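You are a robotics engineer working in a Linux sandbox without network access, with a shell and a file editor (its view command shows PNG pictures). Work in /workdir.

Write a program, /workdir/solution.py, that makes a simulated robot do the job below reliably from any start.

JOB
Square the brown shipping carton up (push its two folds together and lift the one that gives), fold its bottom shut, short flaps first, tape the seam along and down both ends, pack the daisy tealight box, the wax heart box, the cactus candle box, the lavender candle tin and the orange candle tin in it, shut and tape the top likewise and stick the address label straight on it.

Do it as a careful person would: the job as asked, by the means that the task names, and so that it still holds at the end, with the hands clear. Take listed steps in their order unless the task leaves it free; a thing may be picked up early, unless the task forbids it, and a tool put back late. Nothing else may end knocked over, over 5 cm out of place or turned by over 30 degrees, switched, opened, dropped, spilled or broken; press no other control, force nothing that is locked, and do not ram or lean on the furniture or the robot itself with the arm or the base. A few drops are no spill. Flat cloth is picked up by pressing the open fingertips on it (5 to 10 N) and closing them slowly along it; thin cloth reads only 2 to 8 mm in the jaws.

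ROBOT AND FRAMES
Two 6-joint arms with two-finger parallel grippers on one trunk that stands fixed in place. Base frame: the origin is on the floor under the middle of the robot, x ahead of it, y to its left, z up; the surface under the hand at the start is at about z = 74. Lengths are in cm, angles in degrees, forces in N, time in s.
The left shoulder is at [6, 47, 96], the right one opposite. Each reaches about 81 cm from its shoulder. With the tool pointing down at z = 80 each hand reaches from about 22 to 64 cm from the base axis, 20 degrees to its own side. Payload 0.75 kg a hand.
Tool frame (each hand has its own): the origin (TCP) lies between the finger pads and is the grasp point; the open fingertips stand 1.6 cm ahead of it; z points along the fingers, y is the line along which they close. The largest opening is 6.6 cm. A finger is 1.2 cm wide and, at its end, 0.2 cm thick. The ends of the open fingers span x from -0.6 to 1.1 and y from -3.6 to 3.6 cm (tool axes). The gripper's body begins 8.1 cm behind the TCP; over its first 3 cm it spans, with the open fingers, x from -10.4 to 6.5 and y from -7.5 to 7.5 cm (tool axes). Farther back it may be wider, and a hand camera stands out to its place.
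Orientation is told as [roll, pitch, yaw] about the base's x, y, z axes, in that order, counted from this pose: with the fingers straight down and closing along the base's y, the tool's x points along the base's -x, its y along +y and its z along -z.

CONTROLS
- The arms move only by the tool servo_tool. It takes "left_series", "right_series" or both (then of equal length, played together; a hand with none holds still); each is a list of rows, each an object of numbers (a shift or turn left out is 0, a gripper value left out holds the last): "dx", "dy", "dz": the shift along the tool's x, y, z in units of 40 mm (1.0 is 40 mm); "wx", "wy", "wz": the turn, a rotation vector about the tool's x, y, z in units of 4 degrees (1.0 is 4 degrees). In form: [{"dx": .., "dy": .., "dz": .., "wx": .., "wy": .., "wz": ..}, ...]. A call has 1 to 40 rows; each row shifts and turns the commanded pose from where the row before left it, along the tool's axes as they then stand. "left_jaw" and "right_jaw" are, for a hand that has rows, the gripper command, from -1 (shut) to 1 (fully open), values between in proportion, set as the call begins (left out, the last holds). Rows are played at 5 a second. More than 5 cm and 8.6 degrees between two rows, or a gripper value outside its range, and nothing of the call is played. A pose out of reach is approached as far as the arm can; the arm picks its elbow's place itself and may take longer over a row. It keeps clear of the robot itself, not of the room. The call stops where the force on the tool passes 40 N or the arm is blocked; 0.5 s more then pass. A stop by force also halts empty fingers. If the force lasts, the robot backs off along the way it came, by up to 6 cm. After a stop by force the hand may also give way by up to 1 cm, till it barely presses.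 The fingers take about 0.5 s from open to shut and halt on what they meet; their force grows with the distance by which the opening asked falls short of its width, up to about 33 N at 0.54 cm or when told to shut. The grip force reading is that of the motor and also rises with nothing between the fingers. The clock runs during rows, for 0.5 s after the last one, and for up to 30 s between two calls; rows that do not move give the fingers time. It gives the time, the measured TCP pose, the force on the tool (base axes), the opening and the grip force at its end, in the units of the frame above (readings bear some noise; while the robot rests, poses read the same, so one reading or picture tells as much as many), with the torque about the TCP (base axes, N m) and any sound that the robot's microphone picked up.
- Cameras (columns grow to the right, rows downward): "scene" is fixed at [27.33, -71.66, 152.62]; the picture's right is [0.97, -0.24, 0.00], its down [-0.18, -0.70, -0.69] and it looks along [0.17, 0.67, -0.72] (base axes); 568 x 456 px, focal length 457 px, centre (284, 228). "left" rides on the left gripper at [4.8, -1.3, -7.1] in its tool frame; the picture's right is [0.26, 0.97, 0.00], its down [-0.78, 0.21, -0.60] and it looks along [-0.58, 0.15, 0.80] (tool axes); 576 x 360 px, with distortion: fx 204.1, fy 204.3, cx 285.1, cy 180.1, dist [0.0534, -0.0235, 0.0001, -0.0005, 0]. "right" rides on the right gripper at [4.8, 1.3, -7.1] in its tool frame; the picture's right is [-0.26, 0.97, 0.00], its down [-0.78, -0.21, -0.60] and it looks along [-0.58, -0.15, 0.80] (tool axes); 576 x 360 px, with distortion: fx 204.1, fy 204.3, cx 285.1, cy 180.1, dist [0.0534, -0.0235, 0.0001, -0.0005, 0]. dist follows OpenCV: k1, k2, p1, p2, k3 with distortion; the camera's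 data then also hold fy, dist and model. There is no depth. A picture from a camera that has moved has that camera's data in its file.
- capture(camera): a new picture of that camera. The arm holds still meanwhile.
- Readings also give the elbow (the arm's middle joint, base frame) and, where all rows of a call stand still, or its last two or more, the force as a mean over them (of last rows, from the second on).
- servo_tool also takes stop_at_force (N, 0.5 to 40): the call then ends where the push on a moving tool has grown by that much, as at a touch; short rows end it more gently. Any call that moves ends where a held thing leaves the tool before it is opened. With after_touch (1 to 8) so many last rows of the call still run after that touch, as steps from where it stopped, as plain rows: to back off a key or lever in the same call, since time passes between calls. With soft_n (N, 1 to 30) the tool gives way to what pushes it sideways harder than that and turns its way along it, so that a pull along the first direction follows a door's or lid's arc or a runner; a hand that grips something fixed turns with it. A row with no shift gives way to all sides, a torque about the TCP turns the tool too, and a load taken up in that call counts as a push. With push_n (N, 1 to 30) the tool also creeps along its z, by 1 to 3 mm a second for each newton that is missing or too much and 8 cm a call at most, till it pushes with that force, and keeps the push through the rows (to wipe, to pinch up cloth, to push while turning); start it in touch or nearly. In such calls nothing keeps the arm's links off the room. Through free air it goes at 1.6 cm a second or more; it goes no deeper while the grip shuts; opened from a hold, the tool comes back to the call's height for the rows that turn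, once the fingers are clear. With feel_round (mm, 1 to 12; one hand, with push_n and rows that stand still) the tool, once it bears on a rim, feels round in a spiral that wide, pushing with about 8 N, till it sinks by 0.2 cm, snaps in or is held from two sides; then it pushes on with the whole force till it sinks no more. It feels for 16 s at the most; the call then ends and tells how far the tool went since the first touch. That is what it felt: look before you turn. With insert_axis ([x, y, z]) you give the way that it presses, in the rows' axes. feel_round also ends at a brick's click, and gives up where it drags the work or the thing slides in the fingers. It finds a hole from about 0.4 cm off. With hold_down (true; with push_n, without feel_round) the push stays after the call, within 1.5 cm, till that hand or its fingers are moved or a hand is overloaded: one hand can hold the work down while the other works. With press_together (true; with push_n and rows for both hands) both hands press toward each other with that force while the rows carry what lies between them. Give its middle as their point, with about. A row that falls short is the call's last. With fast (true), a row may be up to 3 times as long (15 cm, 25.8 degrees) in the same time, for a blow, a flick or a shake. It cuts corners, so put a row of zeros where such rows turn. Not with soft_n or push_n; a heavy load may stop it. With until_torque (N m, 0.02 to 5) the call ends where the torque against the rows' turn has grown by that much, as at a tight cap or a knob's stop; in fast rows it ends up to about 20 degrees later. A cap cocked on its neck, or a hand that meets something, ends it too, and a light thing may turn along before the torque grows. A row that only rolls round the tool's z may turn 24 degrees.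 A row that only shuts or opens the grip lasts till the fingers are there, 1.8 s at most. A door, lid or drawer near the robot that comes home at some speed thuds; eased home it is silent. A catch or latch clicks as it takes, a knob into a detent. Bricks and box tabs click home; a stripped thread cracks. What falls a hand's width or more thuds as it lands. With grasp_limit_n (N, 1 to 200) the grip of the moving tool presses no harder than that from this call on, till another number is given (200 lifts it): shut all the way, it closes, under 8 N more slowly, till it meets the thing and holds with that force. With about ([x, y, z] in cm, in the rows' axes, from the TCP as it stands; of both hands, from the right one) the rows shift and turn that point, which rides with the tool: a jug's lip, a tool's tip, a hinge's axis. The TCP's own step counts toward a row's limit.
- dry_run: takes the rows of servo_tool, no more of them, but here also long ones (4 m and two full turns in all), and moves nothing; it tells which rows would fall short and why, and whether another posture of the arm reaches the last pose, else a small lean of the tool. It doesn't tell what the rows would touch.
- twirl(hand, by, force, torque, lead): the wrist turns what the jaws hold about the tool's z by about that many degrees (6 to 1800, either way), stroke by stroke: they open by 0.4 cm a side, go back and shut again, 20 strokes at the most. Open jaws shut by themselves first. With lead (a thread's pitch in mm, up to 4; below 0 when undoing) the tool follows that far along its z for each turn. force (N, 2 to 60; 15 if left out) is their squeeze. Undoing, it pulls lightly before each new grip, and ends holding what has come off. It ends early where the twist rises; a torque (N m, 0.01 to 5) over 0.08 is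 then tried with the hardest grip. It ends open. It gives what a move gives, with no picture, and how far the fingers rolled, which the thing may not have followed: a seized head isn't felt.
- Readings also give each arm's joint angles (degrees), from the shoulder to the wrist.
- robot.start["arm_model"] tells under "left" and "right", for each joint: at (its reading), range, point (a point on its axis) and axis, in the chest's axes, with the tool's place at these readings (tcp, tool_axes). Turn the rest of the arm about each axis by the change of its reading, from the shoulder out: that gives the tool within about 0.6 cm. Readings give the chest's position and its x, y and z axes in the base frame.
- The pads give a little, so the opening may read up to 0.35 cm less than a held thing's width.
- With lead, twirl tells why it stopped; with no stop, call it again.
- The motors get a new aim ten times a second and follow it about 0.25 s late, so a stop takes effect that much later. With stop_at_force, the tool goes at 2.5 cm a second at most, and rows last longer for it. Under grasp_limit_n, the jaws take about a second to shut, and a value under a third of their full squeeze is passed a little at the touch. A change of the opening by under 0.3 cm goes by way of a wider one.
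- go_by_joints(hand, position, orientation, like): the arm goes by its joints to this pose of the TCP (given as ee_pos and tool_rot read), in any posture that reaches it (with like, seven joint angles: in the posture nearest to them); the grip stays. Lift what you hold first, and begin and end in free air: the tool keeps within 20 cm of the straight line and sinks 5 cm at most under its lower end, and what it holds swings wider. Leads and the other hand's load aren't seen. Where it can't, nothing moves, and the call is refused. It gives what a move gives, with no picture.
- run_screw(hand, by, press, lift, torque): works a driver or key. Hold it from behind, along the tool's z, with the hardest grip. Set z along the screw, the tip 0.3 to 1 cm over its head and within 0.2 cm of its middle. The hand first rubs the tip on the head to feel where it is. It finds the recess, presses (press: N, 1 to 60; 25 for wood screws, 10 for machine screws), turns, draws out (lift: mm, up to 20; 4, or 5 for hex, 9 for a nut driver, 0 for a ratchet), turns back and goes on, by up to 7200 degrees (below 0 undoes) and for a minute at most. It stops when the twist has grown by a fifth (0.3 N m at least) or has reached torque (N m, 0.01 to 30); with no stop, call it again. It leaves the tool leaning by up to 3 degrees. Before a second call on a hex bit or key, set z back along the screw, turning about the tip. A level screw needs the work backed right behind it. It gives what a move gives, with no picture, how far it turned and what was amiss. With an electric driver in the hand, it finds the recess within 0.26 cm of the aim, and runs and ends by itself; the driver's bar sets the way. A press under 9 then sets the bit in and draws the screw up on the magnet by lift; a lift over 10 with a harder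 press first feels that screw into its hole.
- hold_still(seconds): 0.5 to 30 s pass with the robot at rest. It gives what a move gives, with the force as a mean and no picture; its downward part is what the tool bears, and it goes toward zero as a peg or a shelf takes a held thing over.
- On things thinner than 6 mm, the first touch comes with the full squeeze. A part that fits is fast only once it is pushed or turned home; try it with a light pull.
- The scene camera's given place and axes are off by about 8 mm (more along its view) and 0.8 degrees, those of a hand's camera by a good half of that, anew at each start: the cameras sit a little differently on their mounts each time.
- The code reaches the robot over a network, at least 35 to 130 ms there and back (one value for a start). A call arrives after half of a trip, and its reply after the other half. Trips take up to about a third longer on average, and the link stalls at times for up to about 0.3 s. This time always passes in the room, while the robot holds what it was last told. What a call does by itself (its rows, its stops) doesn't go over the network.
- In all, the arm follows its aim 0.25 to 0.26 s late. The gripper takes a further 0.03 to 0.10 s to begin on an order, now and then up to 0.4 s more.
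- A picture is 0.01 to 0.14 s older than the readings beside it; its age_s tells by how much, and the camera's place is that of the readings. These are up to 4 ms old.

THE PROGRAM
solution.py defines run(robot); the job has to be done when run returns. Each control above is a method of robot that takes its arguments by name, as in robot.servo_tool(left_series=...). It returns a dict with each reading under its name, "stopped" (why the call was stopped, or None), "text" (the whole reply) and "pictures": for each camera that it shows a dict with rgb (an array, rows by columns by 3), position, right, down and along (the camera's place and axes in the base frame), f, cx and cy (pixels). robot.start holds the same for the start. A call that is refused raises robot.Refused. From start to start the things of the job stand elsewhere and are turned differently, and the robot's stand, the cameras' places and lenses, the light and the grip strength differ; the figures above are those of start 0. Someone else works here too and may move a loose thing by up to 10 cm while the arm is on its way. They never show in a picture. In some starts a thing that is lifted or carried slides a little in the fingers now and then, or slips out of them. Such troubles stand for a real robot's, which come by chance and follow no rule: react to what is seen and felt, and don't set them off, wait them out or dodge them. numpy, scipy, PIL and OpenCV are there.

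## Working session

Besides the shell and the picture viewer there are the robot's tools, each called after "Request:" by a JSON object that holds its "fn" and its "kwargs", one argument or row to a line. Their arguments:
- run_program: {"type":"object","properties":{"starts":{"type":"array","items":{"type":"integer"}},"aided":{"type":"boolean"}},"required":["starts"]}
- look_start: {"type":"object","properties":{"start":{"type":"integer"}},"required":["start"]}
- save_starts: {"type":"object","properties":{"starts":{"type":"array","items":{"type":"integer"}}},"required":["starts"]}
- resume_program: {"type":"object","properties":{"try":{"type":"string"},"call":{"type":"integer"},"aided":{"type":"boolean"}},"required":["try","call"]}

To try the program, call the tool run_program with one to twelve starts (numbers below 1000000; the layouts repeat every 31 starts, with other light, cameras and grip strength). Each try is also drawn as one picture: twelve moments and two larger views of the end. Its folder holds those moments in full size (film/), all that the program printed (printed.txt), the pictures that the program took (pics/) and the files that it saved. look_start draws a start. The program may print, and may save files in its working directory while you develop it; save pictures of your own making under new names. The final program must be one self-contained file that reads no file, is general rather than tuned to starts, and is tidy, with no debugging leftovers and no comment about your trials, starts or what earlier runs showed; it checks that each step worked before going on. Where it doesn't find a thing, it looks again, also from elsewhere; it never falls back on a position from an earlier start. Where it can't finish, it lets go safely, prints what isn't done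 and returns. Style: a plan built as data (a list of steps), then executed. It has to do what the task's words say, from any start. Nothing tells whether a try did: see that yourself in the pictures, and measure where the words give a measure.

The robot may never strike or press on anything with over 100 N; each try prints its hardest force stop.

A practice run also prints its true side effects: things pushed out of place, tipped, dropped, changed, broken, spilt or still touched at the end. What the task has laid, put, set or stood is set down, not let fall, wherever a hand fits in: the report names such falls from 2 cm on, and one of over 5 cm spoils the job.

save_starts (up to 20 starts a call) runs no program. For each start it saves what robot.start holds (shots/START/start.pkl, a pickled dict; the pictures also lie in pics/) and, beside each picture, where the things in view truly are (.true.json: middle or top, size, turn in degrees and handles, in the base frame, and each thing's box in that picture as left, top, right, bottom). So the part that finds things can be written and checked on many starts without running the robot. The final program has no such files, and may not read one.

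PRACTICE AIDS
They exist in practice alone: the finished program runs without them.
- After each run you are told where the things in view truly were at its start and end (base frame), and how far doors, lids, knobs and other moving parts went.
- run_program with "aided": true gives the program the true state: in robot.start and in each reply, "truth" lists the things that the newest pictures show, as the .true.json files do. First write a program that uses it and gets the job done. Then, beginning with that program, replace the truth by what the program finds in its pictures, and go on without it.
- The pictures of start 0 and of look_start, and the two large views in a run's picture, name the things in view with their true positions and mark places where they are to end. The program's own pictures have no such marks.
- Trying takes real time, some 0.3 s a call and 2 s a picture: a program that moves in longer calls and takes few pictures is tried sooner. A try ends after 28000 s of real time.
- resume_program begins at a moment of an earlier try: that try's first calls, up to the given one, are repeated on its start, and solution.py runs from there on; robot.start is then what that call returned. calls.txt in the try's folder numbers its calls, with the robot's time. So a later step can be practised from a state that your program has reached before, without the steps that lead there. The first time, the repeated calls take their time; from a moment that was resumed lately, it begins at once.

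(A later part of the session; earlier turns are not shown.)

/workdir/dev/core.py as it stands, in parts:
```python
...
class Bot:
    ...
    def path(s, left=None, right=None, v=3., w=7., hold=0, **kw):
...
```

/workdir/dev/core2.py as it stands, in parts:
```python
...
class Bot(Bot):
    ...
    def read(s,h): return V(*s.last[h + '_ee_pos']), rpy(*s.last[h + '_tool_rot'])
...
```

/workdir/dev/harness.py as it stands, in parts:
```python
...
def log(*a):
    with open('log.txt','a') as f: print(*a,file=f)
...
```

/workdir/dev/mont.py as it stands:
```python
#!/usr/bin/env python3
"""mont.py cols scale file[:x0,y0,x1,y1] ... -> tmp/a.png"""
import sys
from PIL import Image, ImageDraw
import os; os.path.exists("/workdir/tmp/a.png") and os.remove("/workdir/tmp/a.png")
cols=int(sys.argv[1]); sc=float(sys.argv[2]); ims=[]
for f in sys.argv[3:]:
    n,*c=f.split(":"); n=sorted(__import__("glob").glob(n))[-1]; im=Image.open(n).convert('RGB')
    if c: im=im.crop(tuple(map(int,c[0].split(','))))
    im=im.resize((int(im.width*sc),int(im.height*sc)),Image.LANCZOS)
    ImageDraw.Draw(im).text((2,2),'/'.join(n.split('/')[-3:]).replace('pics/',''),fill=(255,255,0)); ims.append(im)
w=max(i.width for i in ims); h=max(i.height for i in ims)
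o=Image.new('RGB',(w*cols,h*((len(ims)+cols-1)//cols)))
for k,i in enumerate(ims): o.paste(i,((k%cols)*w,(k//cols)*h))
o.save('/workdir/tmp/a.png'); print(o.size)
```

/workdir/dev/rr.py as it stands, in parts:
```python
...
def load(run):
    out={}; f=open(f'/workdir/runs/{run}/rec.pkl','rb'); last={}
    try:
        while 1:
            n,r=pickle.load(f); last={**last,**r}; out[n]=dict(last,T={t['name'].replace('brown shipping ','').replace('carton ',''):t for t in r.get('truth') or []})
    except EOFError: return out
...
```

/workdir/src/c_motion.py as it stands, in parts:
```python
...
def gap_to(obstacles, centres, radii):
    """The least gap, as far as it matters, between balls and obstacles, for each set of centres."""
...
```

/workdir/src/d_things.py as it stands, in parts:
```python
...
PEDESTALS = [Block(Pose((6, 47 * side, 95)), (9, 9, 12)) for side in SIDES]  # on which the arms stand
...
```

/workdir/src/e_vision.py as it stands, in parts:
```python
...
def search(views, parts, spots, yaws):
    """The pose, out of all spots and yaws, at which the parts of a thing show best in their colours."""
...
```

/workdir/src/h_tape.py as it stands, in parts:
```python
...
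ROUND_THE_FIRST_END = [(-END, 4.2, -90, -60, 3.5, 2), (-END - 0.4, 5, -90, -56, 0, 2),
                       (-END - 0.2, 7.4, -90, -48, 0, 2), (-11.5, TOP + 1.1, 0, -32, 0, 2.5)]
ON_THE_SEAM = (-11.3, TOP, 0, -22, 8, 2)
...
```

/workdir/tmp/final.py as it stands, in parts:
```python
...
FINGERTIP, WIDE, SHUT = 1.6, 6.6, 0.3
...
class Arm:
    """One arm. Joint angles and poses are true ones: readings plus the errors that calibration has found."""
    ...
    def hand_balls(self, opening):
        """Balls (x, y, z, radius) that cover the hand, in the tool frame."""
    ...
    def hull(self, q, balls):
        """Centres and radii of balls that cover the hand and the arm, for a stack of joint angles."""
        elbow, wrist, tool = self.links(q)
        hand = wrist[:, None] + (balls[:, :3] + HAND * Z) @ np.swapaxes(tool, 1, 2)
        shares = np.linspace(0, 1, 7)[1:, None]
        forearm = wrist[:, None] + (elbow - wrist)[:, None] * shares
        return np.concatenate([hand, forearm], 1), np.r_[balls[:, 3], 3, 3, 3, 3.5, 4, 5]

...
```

```bash
cd /workdir && cat > tmp/x.py <<'E'
import re,glob,numpy as np
rows=[]
num=lambda s:np.array(s.split(),float)
for f in sorted(glob.glob('runs/09[4-9]*/log.txt')):
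    L=[l for l in open(f) if ' tape [' in l or 'tape ready' in l]
    P=[re.search(r'tape (ready|\[.*?\]) est \[(.*?)\] \S+ (?:true \[(.*?)\] \S+ )?rips (\d)',l) for l in L]
    for i,m in enumerate(P):
        if m[1].startswith('[-11.5') and i+2<len(P) and all(P[k][3] for k in (i-1,i,i+1,i+2)):
            wall=num(P[i-1][3])[0]+13.45  # truth offset
            t=[num(P[k][3])-(wall,0,0) for k in (i,i+1,i+2)]; e=[num(P[k][2]) for k in (i,i+1,i+2)]
            s=int(f.split('start')[1].split('/')[0])
            rows.append((round(t[1][0],1),f[5:8],s,s%31,'true',*[x[[0,2]].round(1) for x in t],'est',*[x[[0,2]].round(1) for x in e[:2]],[P[k][4] for k in (i,i+1,i+2)]))
rows.sort(key=lambda r:r[0])
for r in rows[:22]+rows[-4:]: print(*r)
print(len(rows),np.percentile([r[0] for r in rows],[10,25,50,75,90]))
E
python3 tmp/x.py
```

```text
-13.4 099 142 18 true [-11.8   6.9] [-13.4   4.5] [-13.4   3.7] est [-10.9   8.3] [-12.5   5.3] ['1', '1', '1']
-11.2 096 150 26 true [-11.    8.2] [-11.2   6.5] [-8.8  6.5] est [-10.7   8.5] [-11.1   6.5] ['0', '1', '1']
-11.0 095 113 20 true [-11.2   8. ] [-11.    6.4] [-8.6  6.4] est [-10.7   8.5] [-11.2   6.4] ['0', '1', '1']
-11.0 096 126 2 true [-11.1   7.6] [-11.    6.4] [-8.8  6.3] est [-10.6   8.1] [-11.    6.4] ['0', '1', '1']
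-11.0 097 132 8 true [-11.   8.] [-11.    6.4] [-11.2   6.4] est [-10.8   8.3] [-11.3   6.3] ['1', '0', '0']
-11.0 097 135 11 true [-11.   8.] [-11.    6.5] [-8.6  6.4] est [-10.6   8.2] [-11.1   6.3] ['0', '1', '1']
-10.8 095 111 18 true [-11.4   7.6] [-10.8   6.4] [-8.2  6.5] est [-10.7   8.6] [-11.2   6.5] ['0', '1', '1']
-10.8 095 118 25 true [-11.2   7.9] [-10.8   6.5] [-8.6  6.5] est [-10.8   8.5] [-11.    6.6] ['0', '1', '1']
-10.8 096 121 28 true [-11.4   7.7] [-10.8   6.6] [-8.8  6.4] est [-10.7   8.3] [-11.2   6.5] ['0', '1', '1']
-10.8 096 122 29 true [-10.8   8. ] [-10.8   6.5] [-8.5  6.5] est [-10.7   8.6] [-11.2   6.7] ['0', '1', '1']
-10.8 096 122 29 true [-11.4   7.5] [-10.8   6.4] [-8.5  6.4] est [-10.7   8.5] [-11.4   6.6] ['0', '1', '1']
-10.8 096 124 0 true [-10.8   7.9] [-10.8   6.4] [-8.4  6.5] est [-10.7   8.4] [-11.2   6.4] ['0', '1', '1']
-10.8 096 126 2 true [-11.    7.9] [-10.8   6.5] [-8.8  6.3] est [-10.8   8.5] [-11.3   6.5] ['0', '1', '1']
-10.8 097 127 3 true [-11.1   7.8] [-10.8   6.5] [-8.6  6.4] est [-10.7   8.5] [-10.9   6.7] ['0', '1', '1']
-10.8 097 128 4 true [-10.8   7.9] [-10.8   6.4] [-8.7  6.3] est [-10.5   8.5] [-11.1   6.5] ['0', '1', '1']
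-10.8 097 129 5 true [-10.6   8.1] [-10.8   6.5] [-8.4  6.5] est [-10.7   8.4] [-11.2   6.5] ['0', '1', '1']
-10.8 097 129 5 true [-10.8   8. ] [-10.8   6.4] [-8.8  6.3] est [-10.6   8.3] [-11.1   6.3] ['0', '1', '1']
-10.8 097 130 6 true [-11.    7.7] [-10.8   6.5] [-8.5  6.4] est [-10.8   8.4] [-11.1   6.5] ['0', '1', '1']
-10.8 097 131 7 true [-11.1   7.6] [-10.8   6.4] [-8.7  6.3] est [-10.7   8.6] [-11.1   6.7] ['0', '1', '1']
-10.8 097 132 8 true [-11.   8.] [-10.8   6.6] [-8.5  6.5] est [-10.8   8.4] [-11.1   6.5] ['0', '1', '1']
-10.8 097 133 9 true [-10.8   8.1] [-10.8   6.4] [-8.5  6.4] est [-10.6   8.6] [-11.    6.4] ['0', '1', '1']
-10.8 097 135 11 true [-10.8   8.1] [-10.8   6.5] [-8.4  6.5] est [-10.8   8.5] [-11.2   6.5] ['0', '1', '1']
-10.1 096 125 1 true [-10.2   7.5] [-10.1   6.4] [-7.8  6.5] est [-10.8   8.3] [-11.1   6.9] ['0', '1', '2']
-10.0 099 148 24 true [-11.    6.7] [-10.    6.5] [-7.9  6.5] est [-10.7   8. ] [-11.    6.7] ['0', '1', '1']
-9.8 099 142 18 true [-11.2   7. ] [-9.8  6.6] [-7.8  6.5] est [-10.7   8.6] [-10.9   6.9] ['0', '1', '1']
-9.8 099 145 21 true [-10.2   7.1] [-9.8  6.3] [-7.6  6.4] est [-10.4   8.2] [-10.7   7. ] ['0', '1', '1']
68 [-10.8  -10.8  -10.6  -10.4  -10.27]
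```

```bash
cd /workdir && cat > dev/pat.py <<'E'
"""pattern of calls of a clean run: counts of moves between picture groups"""
import sys,glob,os
run=sys.argv[1]; a,b=float(sys.argv[2]),float(sys.argv[3])
pics=sorted(os.path.basename(f) for f in glob.glob(f'/workdir/runs/{run}/pics/*.png'))[3:]
o=[];k=0;m=[];last=0
for l in open(f'/workdir/runs/{run}/calls.txt'):
    n,t,_,w=l.split()[:4]; t=float(t)
    if w=='capture':
        if a<=t<=b: o.append((f"\n#{n} t={t} [{' '.join(m)}] " if m else '')+pics[k][:5])
        k+=1; m=[]
    else: m.append(f'{t-last:.1f}')
    last=t
print(*o)
E
python3 dev/pat.py 098_start148 1180 1420; python3 dev/pat.py 098_start142 330 600
```

```text
#584 t=1246.3 [1.7 0.8 0.8 1.2 1.0 1.2 6.3 1.8 2.4 1.9 1.8 1.6 1.0 2.2 2.6 1.8 1.9 1.8 2.0 2.2 3.7 2.4 1.6 5.4 3.5 1.4 2.0 3.0 1.5 3.9] 622_s 623_l 624_r 
#588 t=1250.3 [3.6] 626_s 627_r 
#591 t=1256.7 [6.1] 629_s 
#593 t=1259.7 [2.9] 631_l 
#595 t=1262.7 [2.8] 633_l 
#598 t=1269.4 [4.0 2.6] 636_s 637_l 638_r 
#603 t=1280.6 [4.3 6.5] 641_s 642_l 643_r 
#614 t=1302.1 [3.8 2.0 0.8 4.7 1.4 2.2 2.0 4.0] 652_r 
#616 t=1304.2 [2.0] 654_r 
#624 t=1323.7 [1.8 0.9 1.9 3.2 1.6 1.6 8.4] 662_s 663_l 664_r 
#656 t=1397.0 [1.6 1.3 1.0 1.2 6.3 1.8 2.4 2.0 1.9 1.5 1.2 2.2 2.6 1.9 1.9 1.8 1.8 8.8 4.2 1.2 1.2 2.5 1.6 3.4 2.4 6.1 3.4 1.6 2.1] 695_s 696_r 
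#661 t=1405.9 [3.4 1.5 3.8] 700_s 701_l 702_r 
#666 t=1412.5 [3.0 3.2] 705_l 706_r

#138 t=331.6 [3.8 2.0 0.8 3.0 1.6 2.2 1.9 7.8] 163_r 
#142 t=335.5 [2.1 1.0 0.8] 167_r 
#151 t=354.3 [1.8 0.8 0.8 1.3 3.0 1.6 1.6 7.8] 177_s 178_l 179_r 
#171 t=403.0 [1.4 0.8 1.1 1.0 1.2 6.2 1.9 2.1 2.4 3.8 2.6 9.6 3.2 2.2 2.2 2.4 4.4] 199_s 200_l 201_r 
#175 t=407.0 [3.7] 203_s 204_r 
#178 t=413.3 [6.1] 206_s 
#180 t=416.2 [2.8] 208_l 
#182 t=419.3 [3.0] 210_l 
#185 t=427.3 [4.9 3.0] 213_s 214_l 215_r 
#190 t=434.4 [3.9 3.0] 218_s 219_l 220_r 
#201 t=457.6 [3.7 2.0 0.8 3.0 1.4 2.2 2.2 7.7] 230_r 
#205 t=461.2 [2.0 0.8 0.7] 234_r 
#212 t=479.6 [1.4 1.3 2.6 1.6 1.6 9.8] 241_s 242_l 243_r 
#246 t=559.1 [1.5 0.8 1.2 1.0 1.1 6.2 1.9 2.4 1.7 1.8 1.6 1.5 2.2 2.6 1.7 1.8 1.8 1.6 8.6 4.1 1.2 1.0 2.4 1.6 3.4 2.6 10.9 1.1 3.6 2.4 2.0] 277_s 278_r 
#249 t=562.7 [3.5] 280_s 281_r 
#254 t=571.1 [3.2 1.5 3.6] 285_s 286_l 287_r 
#259 t=576.3 [2.3 2.7] 290_l 291_r 
#263 t=580.7 [2.0 2.2] 294_s 295_l 296_r 
#268 t=592.6 [6.5 5.1] 299_s 300_l 301_r
```

```bash
cd /workdir && A=runs/098_start148/pics; B=runs/098_start142/pics; python3 dev/mont.py 3 1.05 $A/62[234]_*.png $A/70[056]_*.png $B/199_*.png $B/20[01]_*.png $B/285_*.png $B/29[01]_*.png
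```

```text
(1812, 1912)
```

View /workdir/tmp/a.png

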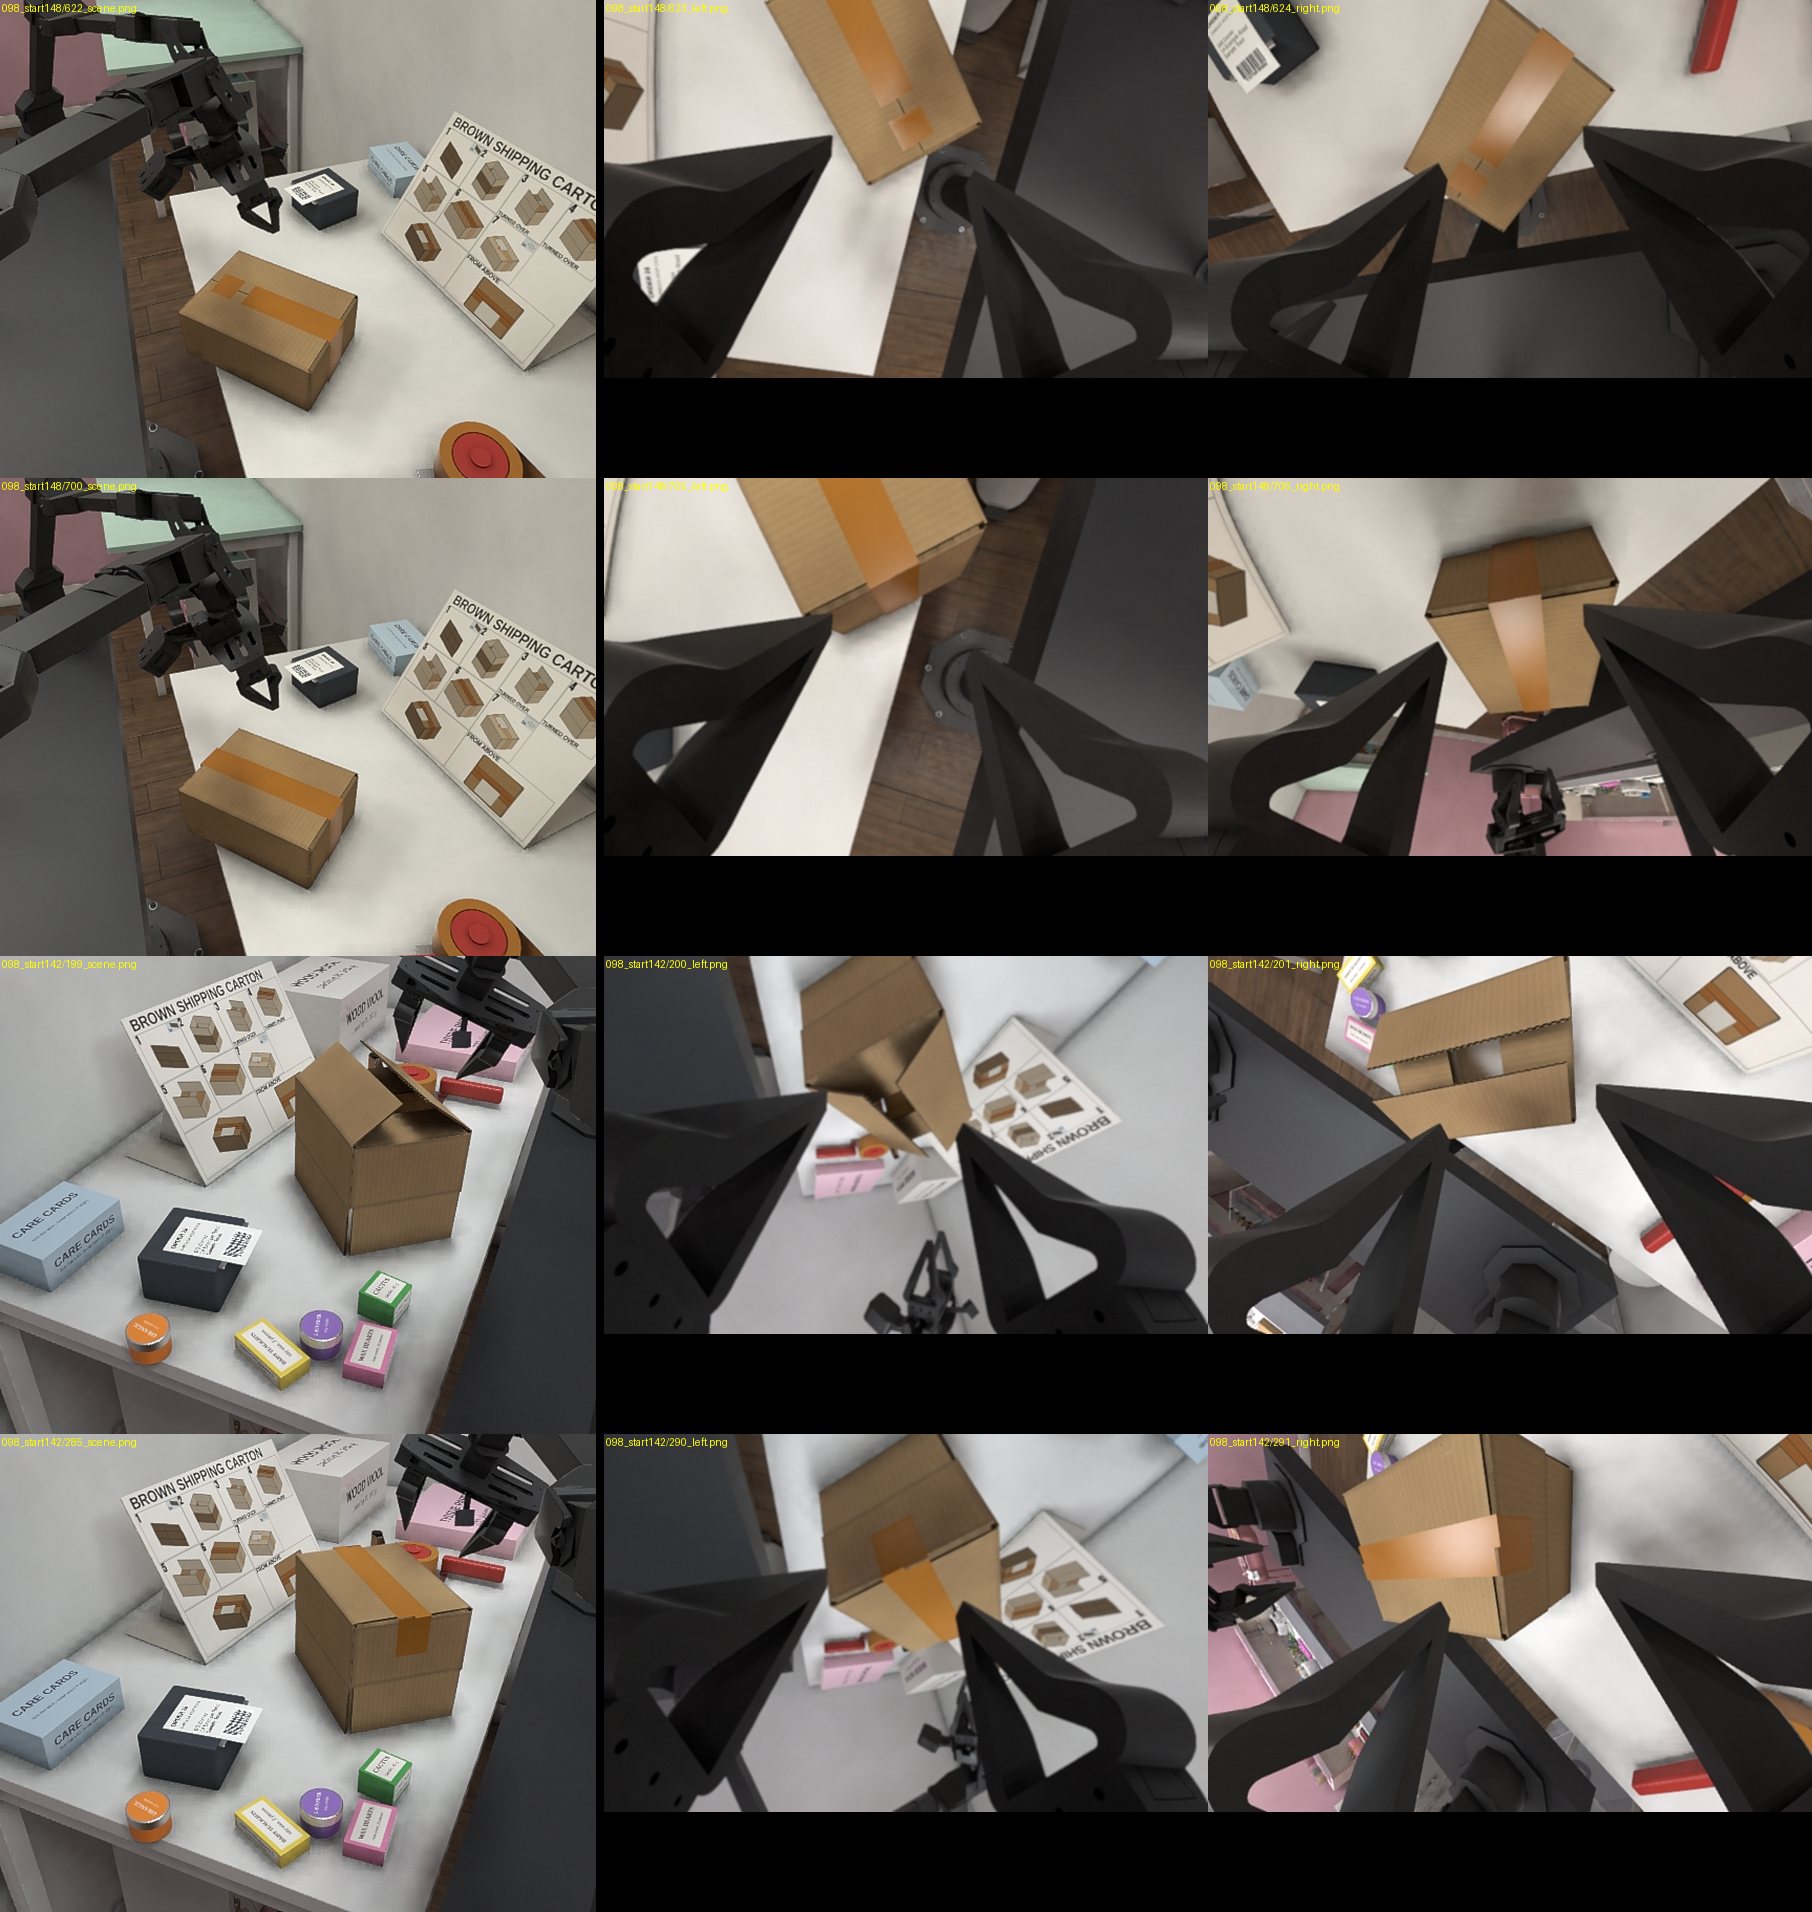

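```bash
cd /workdir && sed -i 's/(-11.5, TOP + 1.1, 0, -32, 0, 2.5)/(-11, TOP + 1.2, 0, -32, 0, 2.5)/' src/h_tape.py && python3 dev/pat.py 098_start144 115 380; grep -n "does not get down" -B42 -A30 src/g_carton.py | cut -d- -f2- | cut -c1-130;  dev/sp 099_start144 45 130 | cut -c1-170 | head -40
```

```text
#60 t=134.7 [1.8 1.3 1.8 2.0 2.4 1.6 2.0 4.6 5.0] 076_l 
#63 t=137.1 [1.5 0.8] 079_l 
#73 t=157.0 [2.0 1.5 1.5 3.4 2.2 2.2 2.0 2.6 2.4] 091_s 092_l 093_r 
#78 t=164.1 [3.5 3.3] 096_s 097_l 098_r 
#86 t=178.9 [6.4 2.6 1.5 2.8 1.4] 105_s 106_l 107_r 
#91 t=188.9 [6.5 3.2] 111_s 112_l 113_r 
#99 t=203.5 [6.8 2.8 1.0 2.8 1.0] 120_s 121_l 122_r 
#104 t=212.3 [3.8 4.8] 125_s 126_l 127_r 
#115 t=231.4 [2.9 2.0 1.6 1.5 1.9 3.2 2.2 3.6] 137_s 138_l 139_r 
#119 t=235.2 [3.5] 141_s 142_r 
#122 t=241.1 [5.7] 144_s 
#124 t=243.8 [2.6] 146_l 
#126 t=247.0 [3.1] 148_l 
#129 t=257.9 [6.4 4.4] 152_l 
#133 t=261.1 [1.4 1.0 0.8] 156_l 
#143 t=285.1 [1.8 1.4 1.6 3.1 2.2 2.4 1.8 4.8 4.8] 167_l 
#147 t=288.1 [1.4 0.8 0.8] 172_l 
#157 t=307.9 [2.0 1.4 1.6 3.4 2.1 1.8 1.8 3.2 2.4] 183_s 184_l 185_r 
#162 t=316.4 [3.1 5.1] 188_s 189_l 190_r 
#175 t=363.5 [2.8 5.6 4.4 8.7 8.6 1.6 6.4 5.2 0.9 2.6] 203_s 204_l 205_r 
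#180 t=378.4 [8.4 6.3] 208_s 209_l 210_r
        for poses in (self.hands(self.first, -2), self.hands(OVERFOLD, 1.6)):
            self.ease = min(self.ease, *(arm.comfort_at(pose) for arm, pose in poses.items()))
        clutter = [block for block in clutter if block is not TABLE_TOP]
        left, right = (arm.obstacle(arm.solve(pose.p, pose.R)[0], opening)
                       for (arm, pose), opening in zip(self.hands(self.first, -2).items(), (SHUT, WIDE)))
        self.ease = min(self.ease, gap_to(clutter, left.centres, left.radii),
                        gap_to(clutter, right.centres, right.radii - 1),
                        gap_to(clutter, marks_on(self.opened(90)[0].blocks()), 1))
        middle = level(*carton.pose.p, carton.pose.yaw)
        self.room = [Block(middle, (22.3, 14.3, 9)), Block(middle @ Pose((21, 0, 0)), (6, 3.5, 9)), left]

    def opened(self, angle):
        """The carton opened to an angle, and the places at its folds where the hands bear on it."""
        base = self.ground @ Pose(R=turn(Y, -max(angle - 90, 0)))
        middle = vec(HALF_LENGTH - HALF_WIDTH * cos(angle), 0, CARD + HALF_WIDTH * sin(angle))
        folds = {self.left: base(2 * HALF_LENGTH, 0, 0),
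                 self.right: base(2 * HALF_WIDTH * vec(-cos(angle), 0, sin(angle))) - 0.5 * Z}
        return self.carton.at(base @ Pose(middle, turn(X, -90)), skew=90 - angle), folds

    def place(self, arm, fold, axes):
        return np.where(Z, touching(fold, Z, axes), touching(fold, -arm.sign * self.along, axes))

    def hands(self, angle, squeeze, lift=0.0, slack=0.0):
        """The tools' poses: the right one squeezing toward the left one, and that one standing off by some slack."""
        folds = self.opened(angle)[1]
        folds[self.right] += squeeze * unit(folds[self.left] - folds[self.right])
        folds[self.left] += slack * self.along
        axes = {arm: attitude_at(angle, self.keys, self.attitudes[arm]) for arm in folds}
        return {arm: Pose(self.place(arm, folds[arm] + lift * Z, axes[arm]), axes[arm]) for arm in folds}

    def pressing(self, angle, force, squeeze=0.0):
        """The left hand bears on the table; its arm is braced only where it is soft, at its waist."""
        poses = self.hands(angle, squeeze)
        sideways = unit(np.cross(Z, poses[self.left].p - self.left.shoulder))
        return {self.left: Press(poses[self.left], -force * (self.along @ sideways) * sideways - 6 * Z),
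                self.right: Press(poses[self.right], force * self.along)}

    def buckle(self, body):
        """Push the folds of the flat carton together and lift the right one; tells whether the carton has opened."""
        first = self.first
        body.together(self.hands(first, -2, 0.3), self.pressing(first, 0, -2), speed=3.5)
        if body.lag(self.left)[2] > 0.6:
72:            raise Trouble("the left hand does not get down to the table")
        body.together(*(self.pressing(angle, 13) for angle in (first, first + 10)), speed=2, dwell=2.4)
        body.together(*(self.pressing(angle, 9) for angle in (first + 18, 28, 36)), speed=2)
        log('   popped', *(body.lag(a).round(1) for a in body.arms))
        return -1.5 < (body.lag(self.left) - body.lag(self.right)) @ self.along < 1.2


def best_squaring(job):
    """The squaring at the nearest place where both hands can work the folds, with few goods in the way."""
    carton, best = job.carton, (np.inf, None)
    fixed = job.obstacles(carton, TABLE_TOP, *job.goods)
    moves = lattice((3, 0, -3, -6, -9), (-6, -3, 0, 3, 6, 9, 12), (-16, -8, 0, 8, 16, 24))
    efforts = np.linalg.norm(moves * (1, 1, 0.3), axis=1) / 10 + 0.6 * moves.any(1)
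    for move, effort in zip(moves[efforts.argsort()], np.sort(efforts)):
        shifted = carton.at(nudged(carton.pose, move))
        effort += max(job.edge + 10 - shifted.pose.p[0], 0)
        if effort < best[0] and not (move.any() and gap_to(fixed, marks_on(shifted.blocks()), 1) < 0):
            work = Squaring(job, shifted, fixed + [TABLE_TOP])
            effort += 4 * max(0.55 - work.ease, 0)
            effort += 0.7 * sum(gap_to(work.room, marks_on(good.blocks()), 0) < 0 for good in job.goods)
            best = min(best, (effort, work), key=lambda option: option[0])
    log('   squaring place', round(best[0], 1), round(best[1].ease, 1), (best[1].carton.pose.p - carton.pose.p)[:2], round(best[1]
    return best[1]


def prepare_drag(job, arm, spots, force):
    """Bring the shut fingers over a spot on a thing; returns the waypoints by which they draw it to a second spot."""
    options = ATTITUDES[ATTITUDES[:, 2, 2] < -0.4]
    slant = options[:, 2, 2] + 4 * options[:, 2, 0] ** 2
    stages = [Stage(touching(spot, Z, options), options, job.obstacles(), slant) for spot in spots]
    first, last = choose_attitudes(arm, stages, SHUT)[0]
#51 down lavend l 10 in tool [0.8 -0.8 1.7] in carton [25 -1.3 -16] yaw 17 tilt 0 w 6.64 lag [0.1 -0 0.2] d=[-0.1 0.7 0] dyaw=-0
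 spot [40.75 4.5 76] 210 1.3 -0.0
 grasp left cactus [32 2] 1.5 0
 find cactus [32.3 1.8] 4 [0.07 0.07 2.08] 1.0 1.0
#65 down cactus l 0 in tool [-0.1 -0.4 1.6] in carton [30.1 -1.4 -3.4] yaw -21 tilt 0 w 6.59 lag [-0.1 0.1 -0] 
 state d=[-0.1 0.7 0] dyaw=-0 tilt 0 lW 2 B:0,?,0,0 T:0,?,0,0
== mark 71 t=154.3 cpu=9 next 3: lay the flat carton within reach
 carton 0 [41.5 -27.4] 115 88 [0 0 0 0] 0.04 0.99
 squaring place 1.7 0.7 [0 3] -8
 carton 0 [41.5 -27.4] 115 88 [0 0 0 0] 0.06 0.98
#83 slid d=[-0.6 0.9 0] dyaw=0 tilt 0 lW 2 rW 2 B:0,-0,?,0 T:0,0,?,0 lag [0.1 0.5 -0.1] [0.5 0.3 0.5]
 carton 0 [41.5 -24.7] 108 88 [0 0 0 0] 0.03 0.99
 squaring place 1.0 0.3 [0 0] 0
 state d=[-0.3 0.7 0] dyaw=-1 tilt 0 lW 2 rW 2 B:0,?,0,0 T:0,?,0,?
== mark 90 t=181.6 cpu=12 next 4: square the carton up
 ease 0.3
 carton 0 [41.5 -24.7] 108 88 [0 0 0 0] 0.05 0.98
 popped [-0.2 0.1 -0.1] [0.2 0.6 0.6]
#102 over d=[-2.9 0.5 8] dyaw=-2 tilt 42 lW 135 rW 135 B:0,-0,0,0 T:0,0,?,0 lag [0.2 0.1 -0.1] [0.6 -0.4 0.6]
 carton 0 [38.9 -15.8] 107 -4 [0 0 0 0] 0.05 0.95
 state d=[-0.1 0.6 0] dyaw=0 tilt 0 lW 92 rW 92 B:0,-0,0,0 T:0,0,?,0
== mark 109 t=238.8 cpu=13 next 5: stand the carton bottom up
 carry [40 -17] [(-0.8, 35), (-1.4, 35), (-1.4, 35), (1.1, 25), (1.5, 20), (-0.7, 25)] (1.5, 20) (1.0, 39)
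 carton 0 [38.9 -15.7] 107 -2 [0 0 0 0] 0.08 0.91
#116 held d=[0.3 0.7 0] dyaw=0 tilt 0 lW 90 rW 90 B:0,-0,0,0 T:0,0,0,0 lag [0.1 -0 -0] [0.2 0.3 0.3]
#119 down d=[0 1.1 0.2] dyaw=2 tilt 90 lW 88 rW 88 B:0,-0,0,0 T:0,0,0,0 lag [0.2 0 -0] [0.1 0.3 0.1]
 carton 0 [39.8 -17.2] 133 1 [-1 1 0 1] 0.08 0.9
 state d=[0.2 0.9 0] dyaw=-0 tilt 90 lW 88 rW 88 B:0,-0,0,0 T:0,0,0,0
== mark 126 t=276.1 cpu=15 next 6: fold the bottom's short flaps
 flaps [0.6 0.6 0.6] [-35, -35, -35, -20] [25, 20, 10, 5]
 carton 0 [39.7 -17] 133 2 [-0 0 -1 0] 0.06 0.89
```

```bash
cd /workdir && A=runs/098_start144/pics; python3 dev/mont.py 3 1.05 $A/12[567]_*.png $A/13[78]_*.png $A/188_*.png
```

```text
(1812, 956)
```

View /workdir/tmp/a.png

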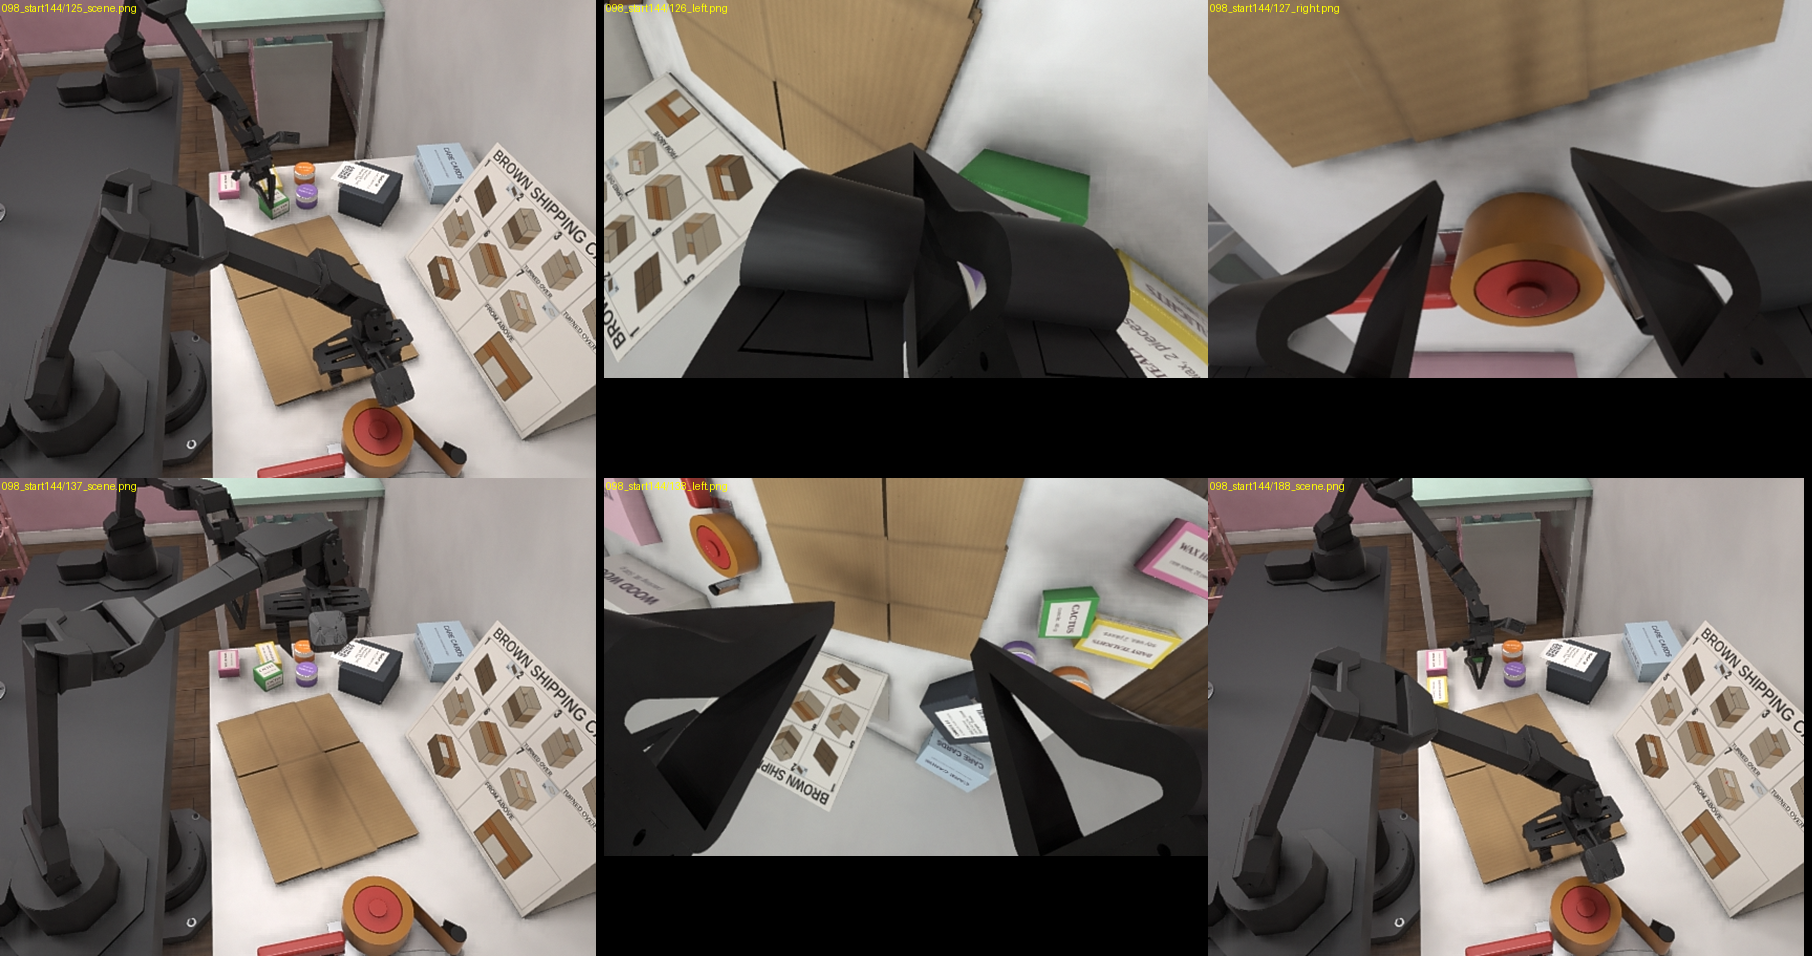

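```bash
cd /workdir; cat > tmp/x.py <<'E'
exec(open('/workdir/dev/rr.py').read())
out=[]
for p in sorted(glob.glob('/workdir/runs/09[5679]_*')):
    run=os.path.basename(p); R=load(run); ns=list(R)
    for name in('left','right'):
        a=Arm(name); q=np.array([np.delete(R[n][f'{name}_joint angles'],2) for n in ns])
        g=gap_to(PEDESTALS,*a.hull(q,a.hand_balls(WIDE))); out.append((round(float(g.min()),1),run,name,ns[g.argmin()],q[g.argmin()].round()))
for o in sorted(out,key=lambda o:o[0])[:6]: print(*o)
E
python3 tmp/x.py; dev/b TRIES=3
```

```text
-1.7 097_start135 right 560 [  54.  -20.  150.  -15.   29. -160.]
-1.4 097_start127 right 556 [  56.  -22.  152.  -16.   26. -157.]
-1.3 095_start113 right 582 [  54.  -20.  150.  -15.   29. -156.]
-1.2 095_start114 right 575 [  53.  -21.  151.   -9.   26. -162.]
-1.1 095_start109 right 516 [  53.  -20.  150.   -8.   26. -164.]
-1.1 096_start121 right 552 [  55.  -22.  152.  -13.   24. -158.]
```

```bash
cd /workdir && grep -n "class Balls" -A14 src/a_geometry.py; sed -i 's/^PEDESTALS = .*/PEDESTALS = [Balls(lattice((6,), (47 * side,), (88, 98)), vec(10, 8)) for side in SIDES]  # on which the arms stand/' src/d_things.py; python3 tmp/x.py; dev/sp 097_start135 540 565 | cut -c1-150 | head -30
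```

```text
134:class Balls:
135-    """An obstacle made of balls, such as an arm."""
136-
137-    def __init__(self, centres, radii):
138-        self.centres, self.radii = centres.reshape(-1, 3), radii
139-        self.pose, self.half = Pose(self.centres.mean(0)), np.ptp(self.centres, axis=0)
140-
141-    def distance(self, points):
142-        return (cdist(points.reshape(-1, 3), self.centres) - self.radii).min(1).reshape(points.shape[:-1])
143-
144-
145-def placed(blocks, pose):
146-    return [Block(pose @ block.pose, block.half) for block in blocks]
147-
148-
1.9 095_start114 right 575 [  53.  -21.  151.   -9.   26. -162.]
1.9 096_start121 right 552 [  55.  -22.  152.  -13.   24. -158.]
1.9 097_start127 right 556 [  56.  -22.  152.  -16.   26. -157.]
2.0 097_start135 right 560 [  54.  -20.  150.  -15.   29. -160.]
2.0 099_start145 right 589 [  54.  -22.  151.  -11.   26. -159.]
2.1 097_start131 right 616 [  57.  -22.  151.  -16.   26. -153.]
== mark 540 t=1057.0 cpu=52 next 19: fold the top's short flaps
 flaps [0.2 1.5 0.2] [-30, -30, -30, -15] [25, 20, 15, 15]
 carton 0 [39.8 -17.2] 132 0 [0 -1 -50 -45] 0.06 0.89
#550 short over [142 140] d=[0.3 0.8 -0] dyaw=-0 tilt 90 lW 89 rW 89 B:90,90,90,? T:141,139,?,? lag [0.3 0.2 -0.2] [0.3 0.3 0]
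 state d=[0.3 0.8 -0] dyaw=-0 tilt 90 lW 89 rW 89 B:90,?,?,? T:85,84,-47,-50
== mark 552 t=1088.9 cpu=52 next 20: fold the top's long flaps
 carton 0 [40 -17.2] 131 0 [85 85 -50 -47] 0.06 0.86
 flaps [1.5 0.4] [-38, -32, -32, -32] [0, 0, 0, 0]
 carton 0 [39.7 -17.2] 131 0 [85 85 -49 -47] 0.09 0.87
#564 long before 6: 48 d=[0.4 0.3 -0] dyaw=1 tilt 90 lW 90 rW 90 B:90,?,90,? T:88,87,52,44 lag [-0.4 0.1 -0.5] [0.1 0.3 0]
```

```bash
cd /workdir && sed -i 's/np.ptp(self.centres, axis=0)$/np.ptp(self.centres, axis=0) + radii.max()/' src/a_geometry.py && cat dev/m34 && time dev/m34 6 11 2>&1 | tail -20 | cut -c1-200; dev/b TRIES=3
```

```text
cd /workdir; (python3 dev/mock3.py $1 $2 $(seq 0 15) > tmp/m1.txt 2>&1 & python3 dev/mock3.py $1 $2 $(seq 16 30) > tmp/m2.txt 2>&1; wait); grep -h "!!" tmp/m1.txt tmp/m2.txt; grep -c done tmp/m1.txt tmp/m2.txt
tmp/m1.txt:16
tmp/m2.txt:15
real	3m50.896s
user	7m31.409s
sys	0m1.998s
```

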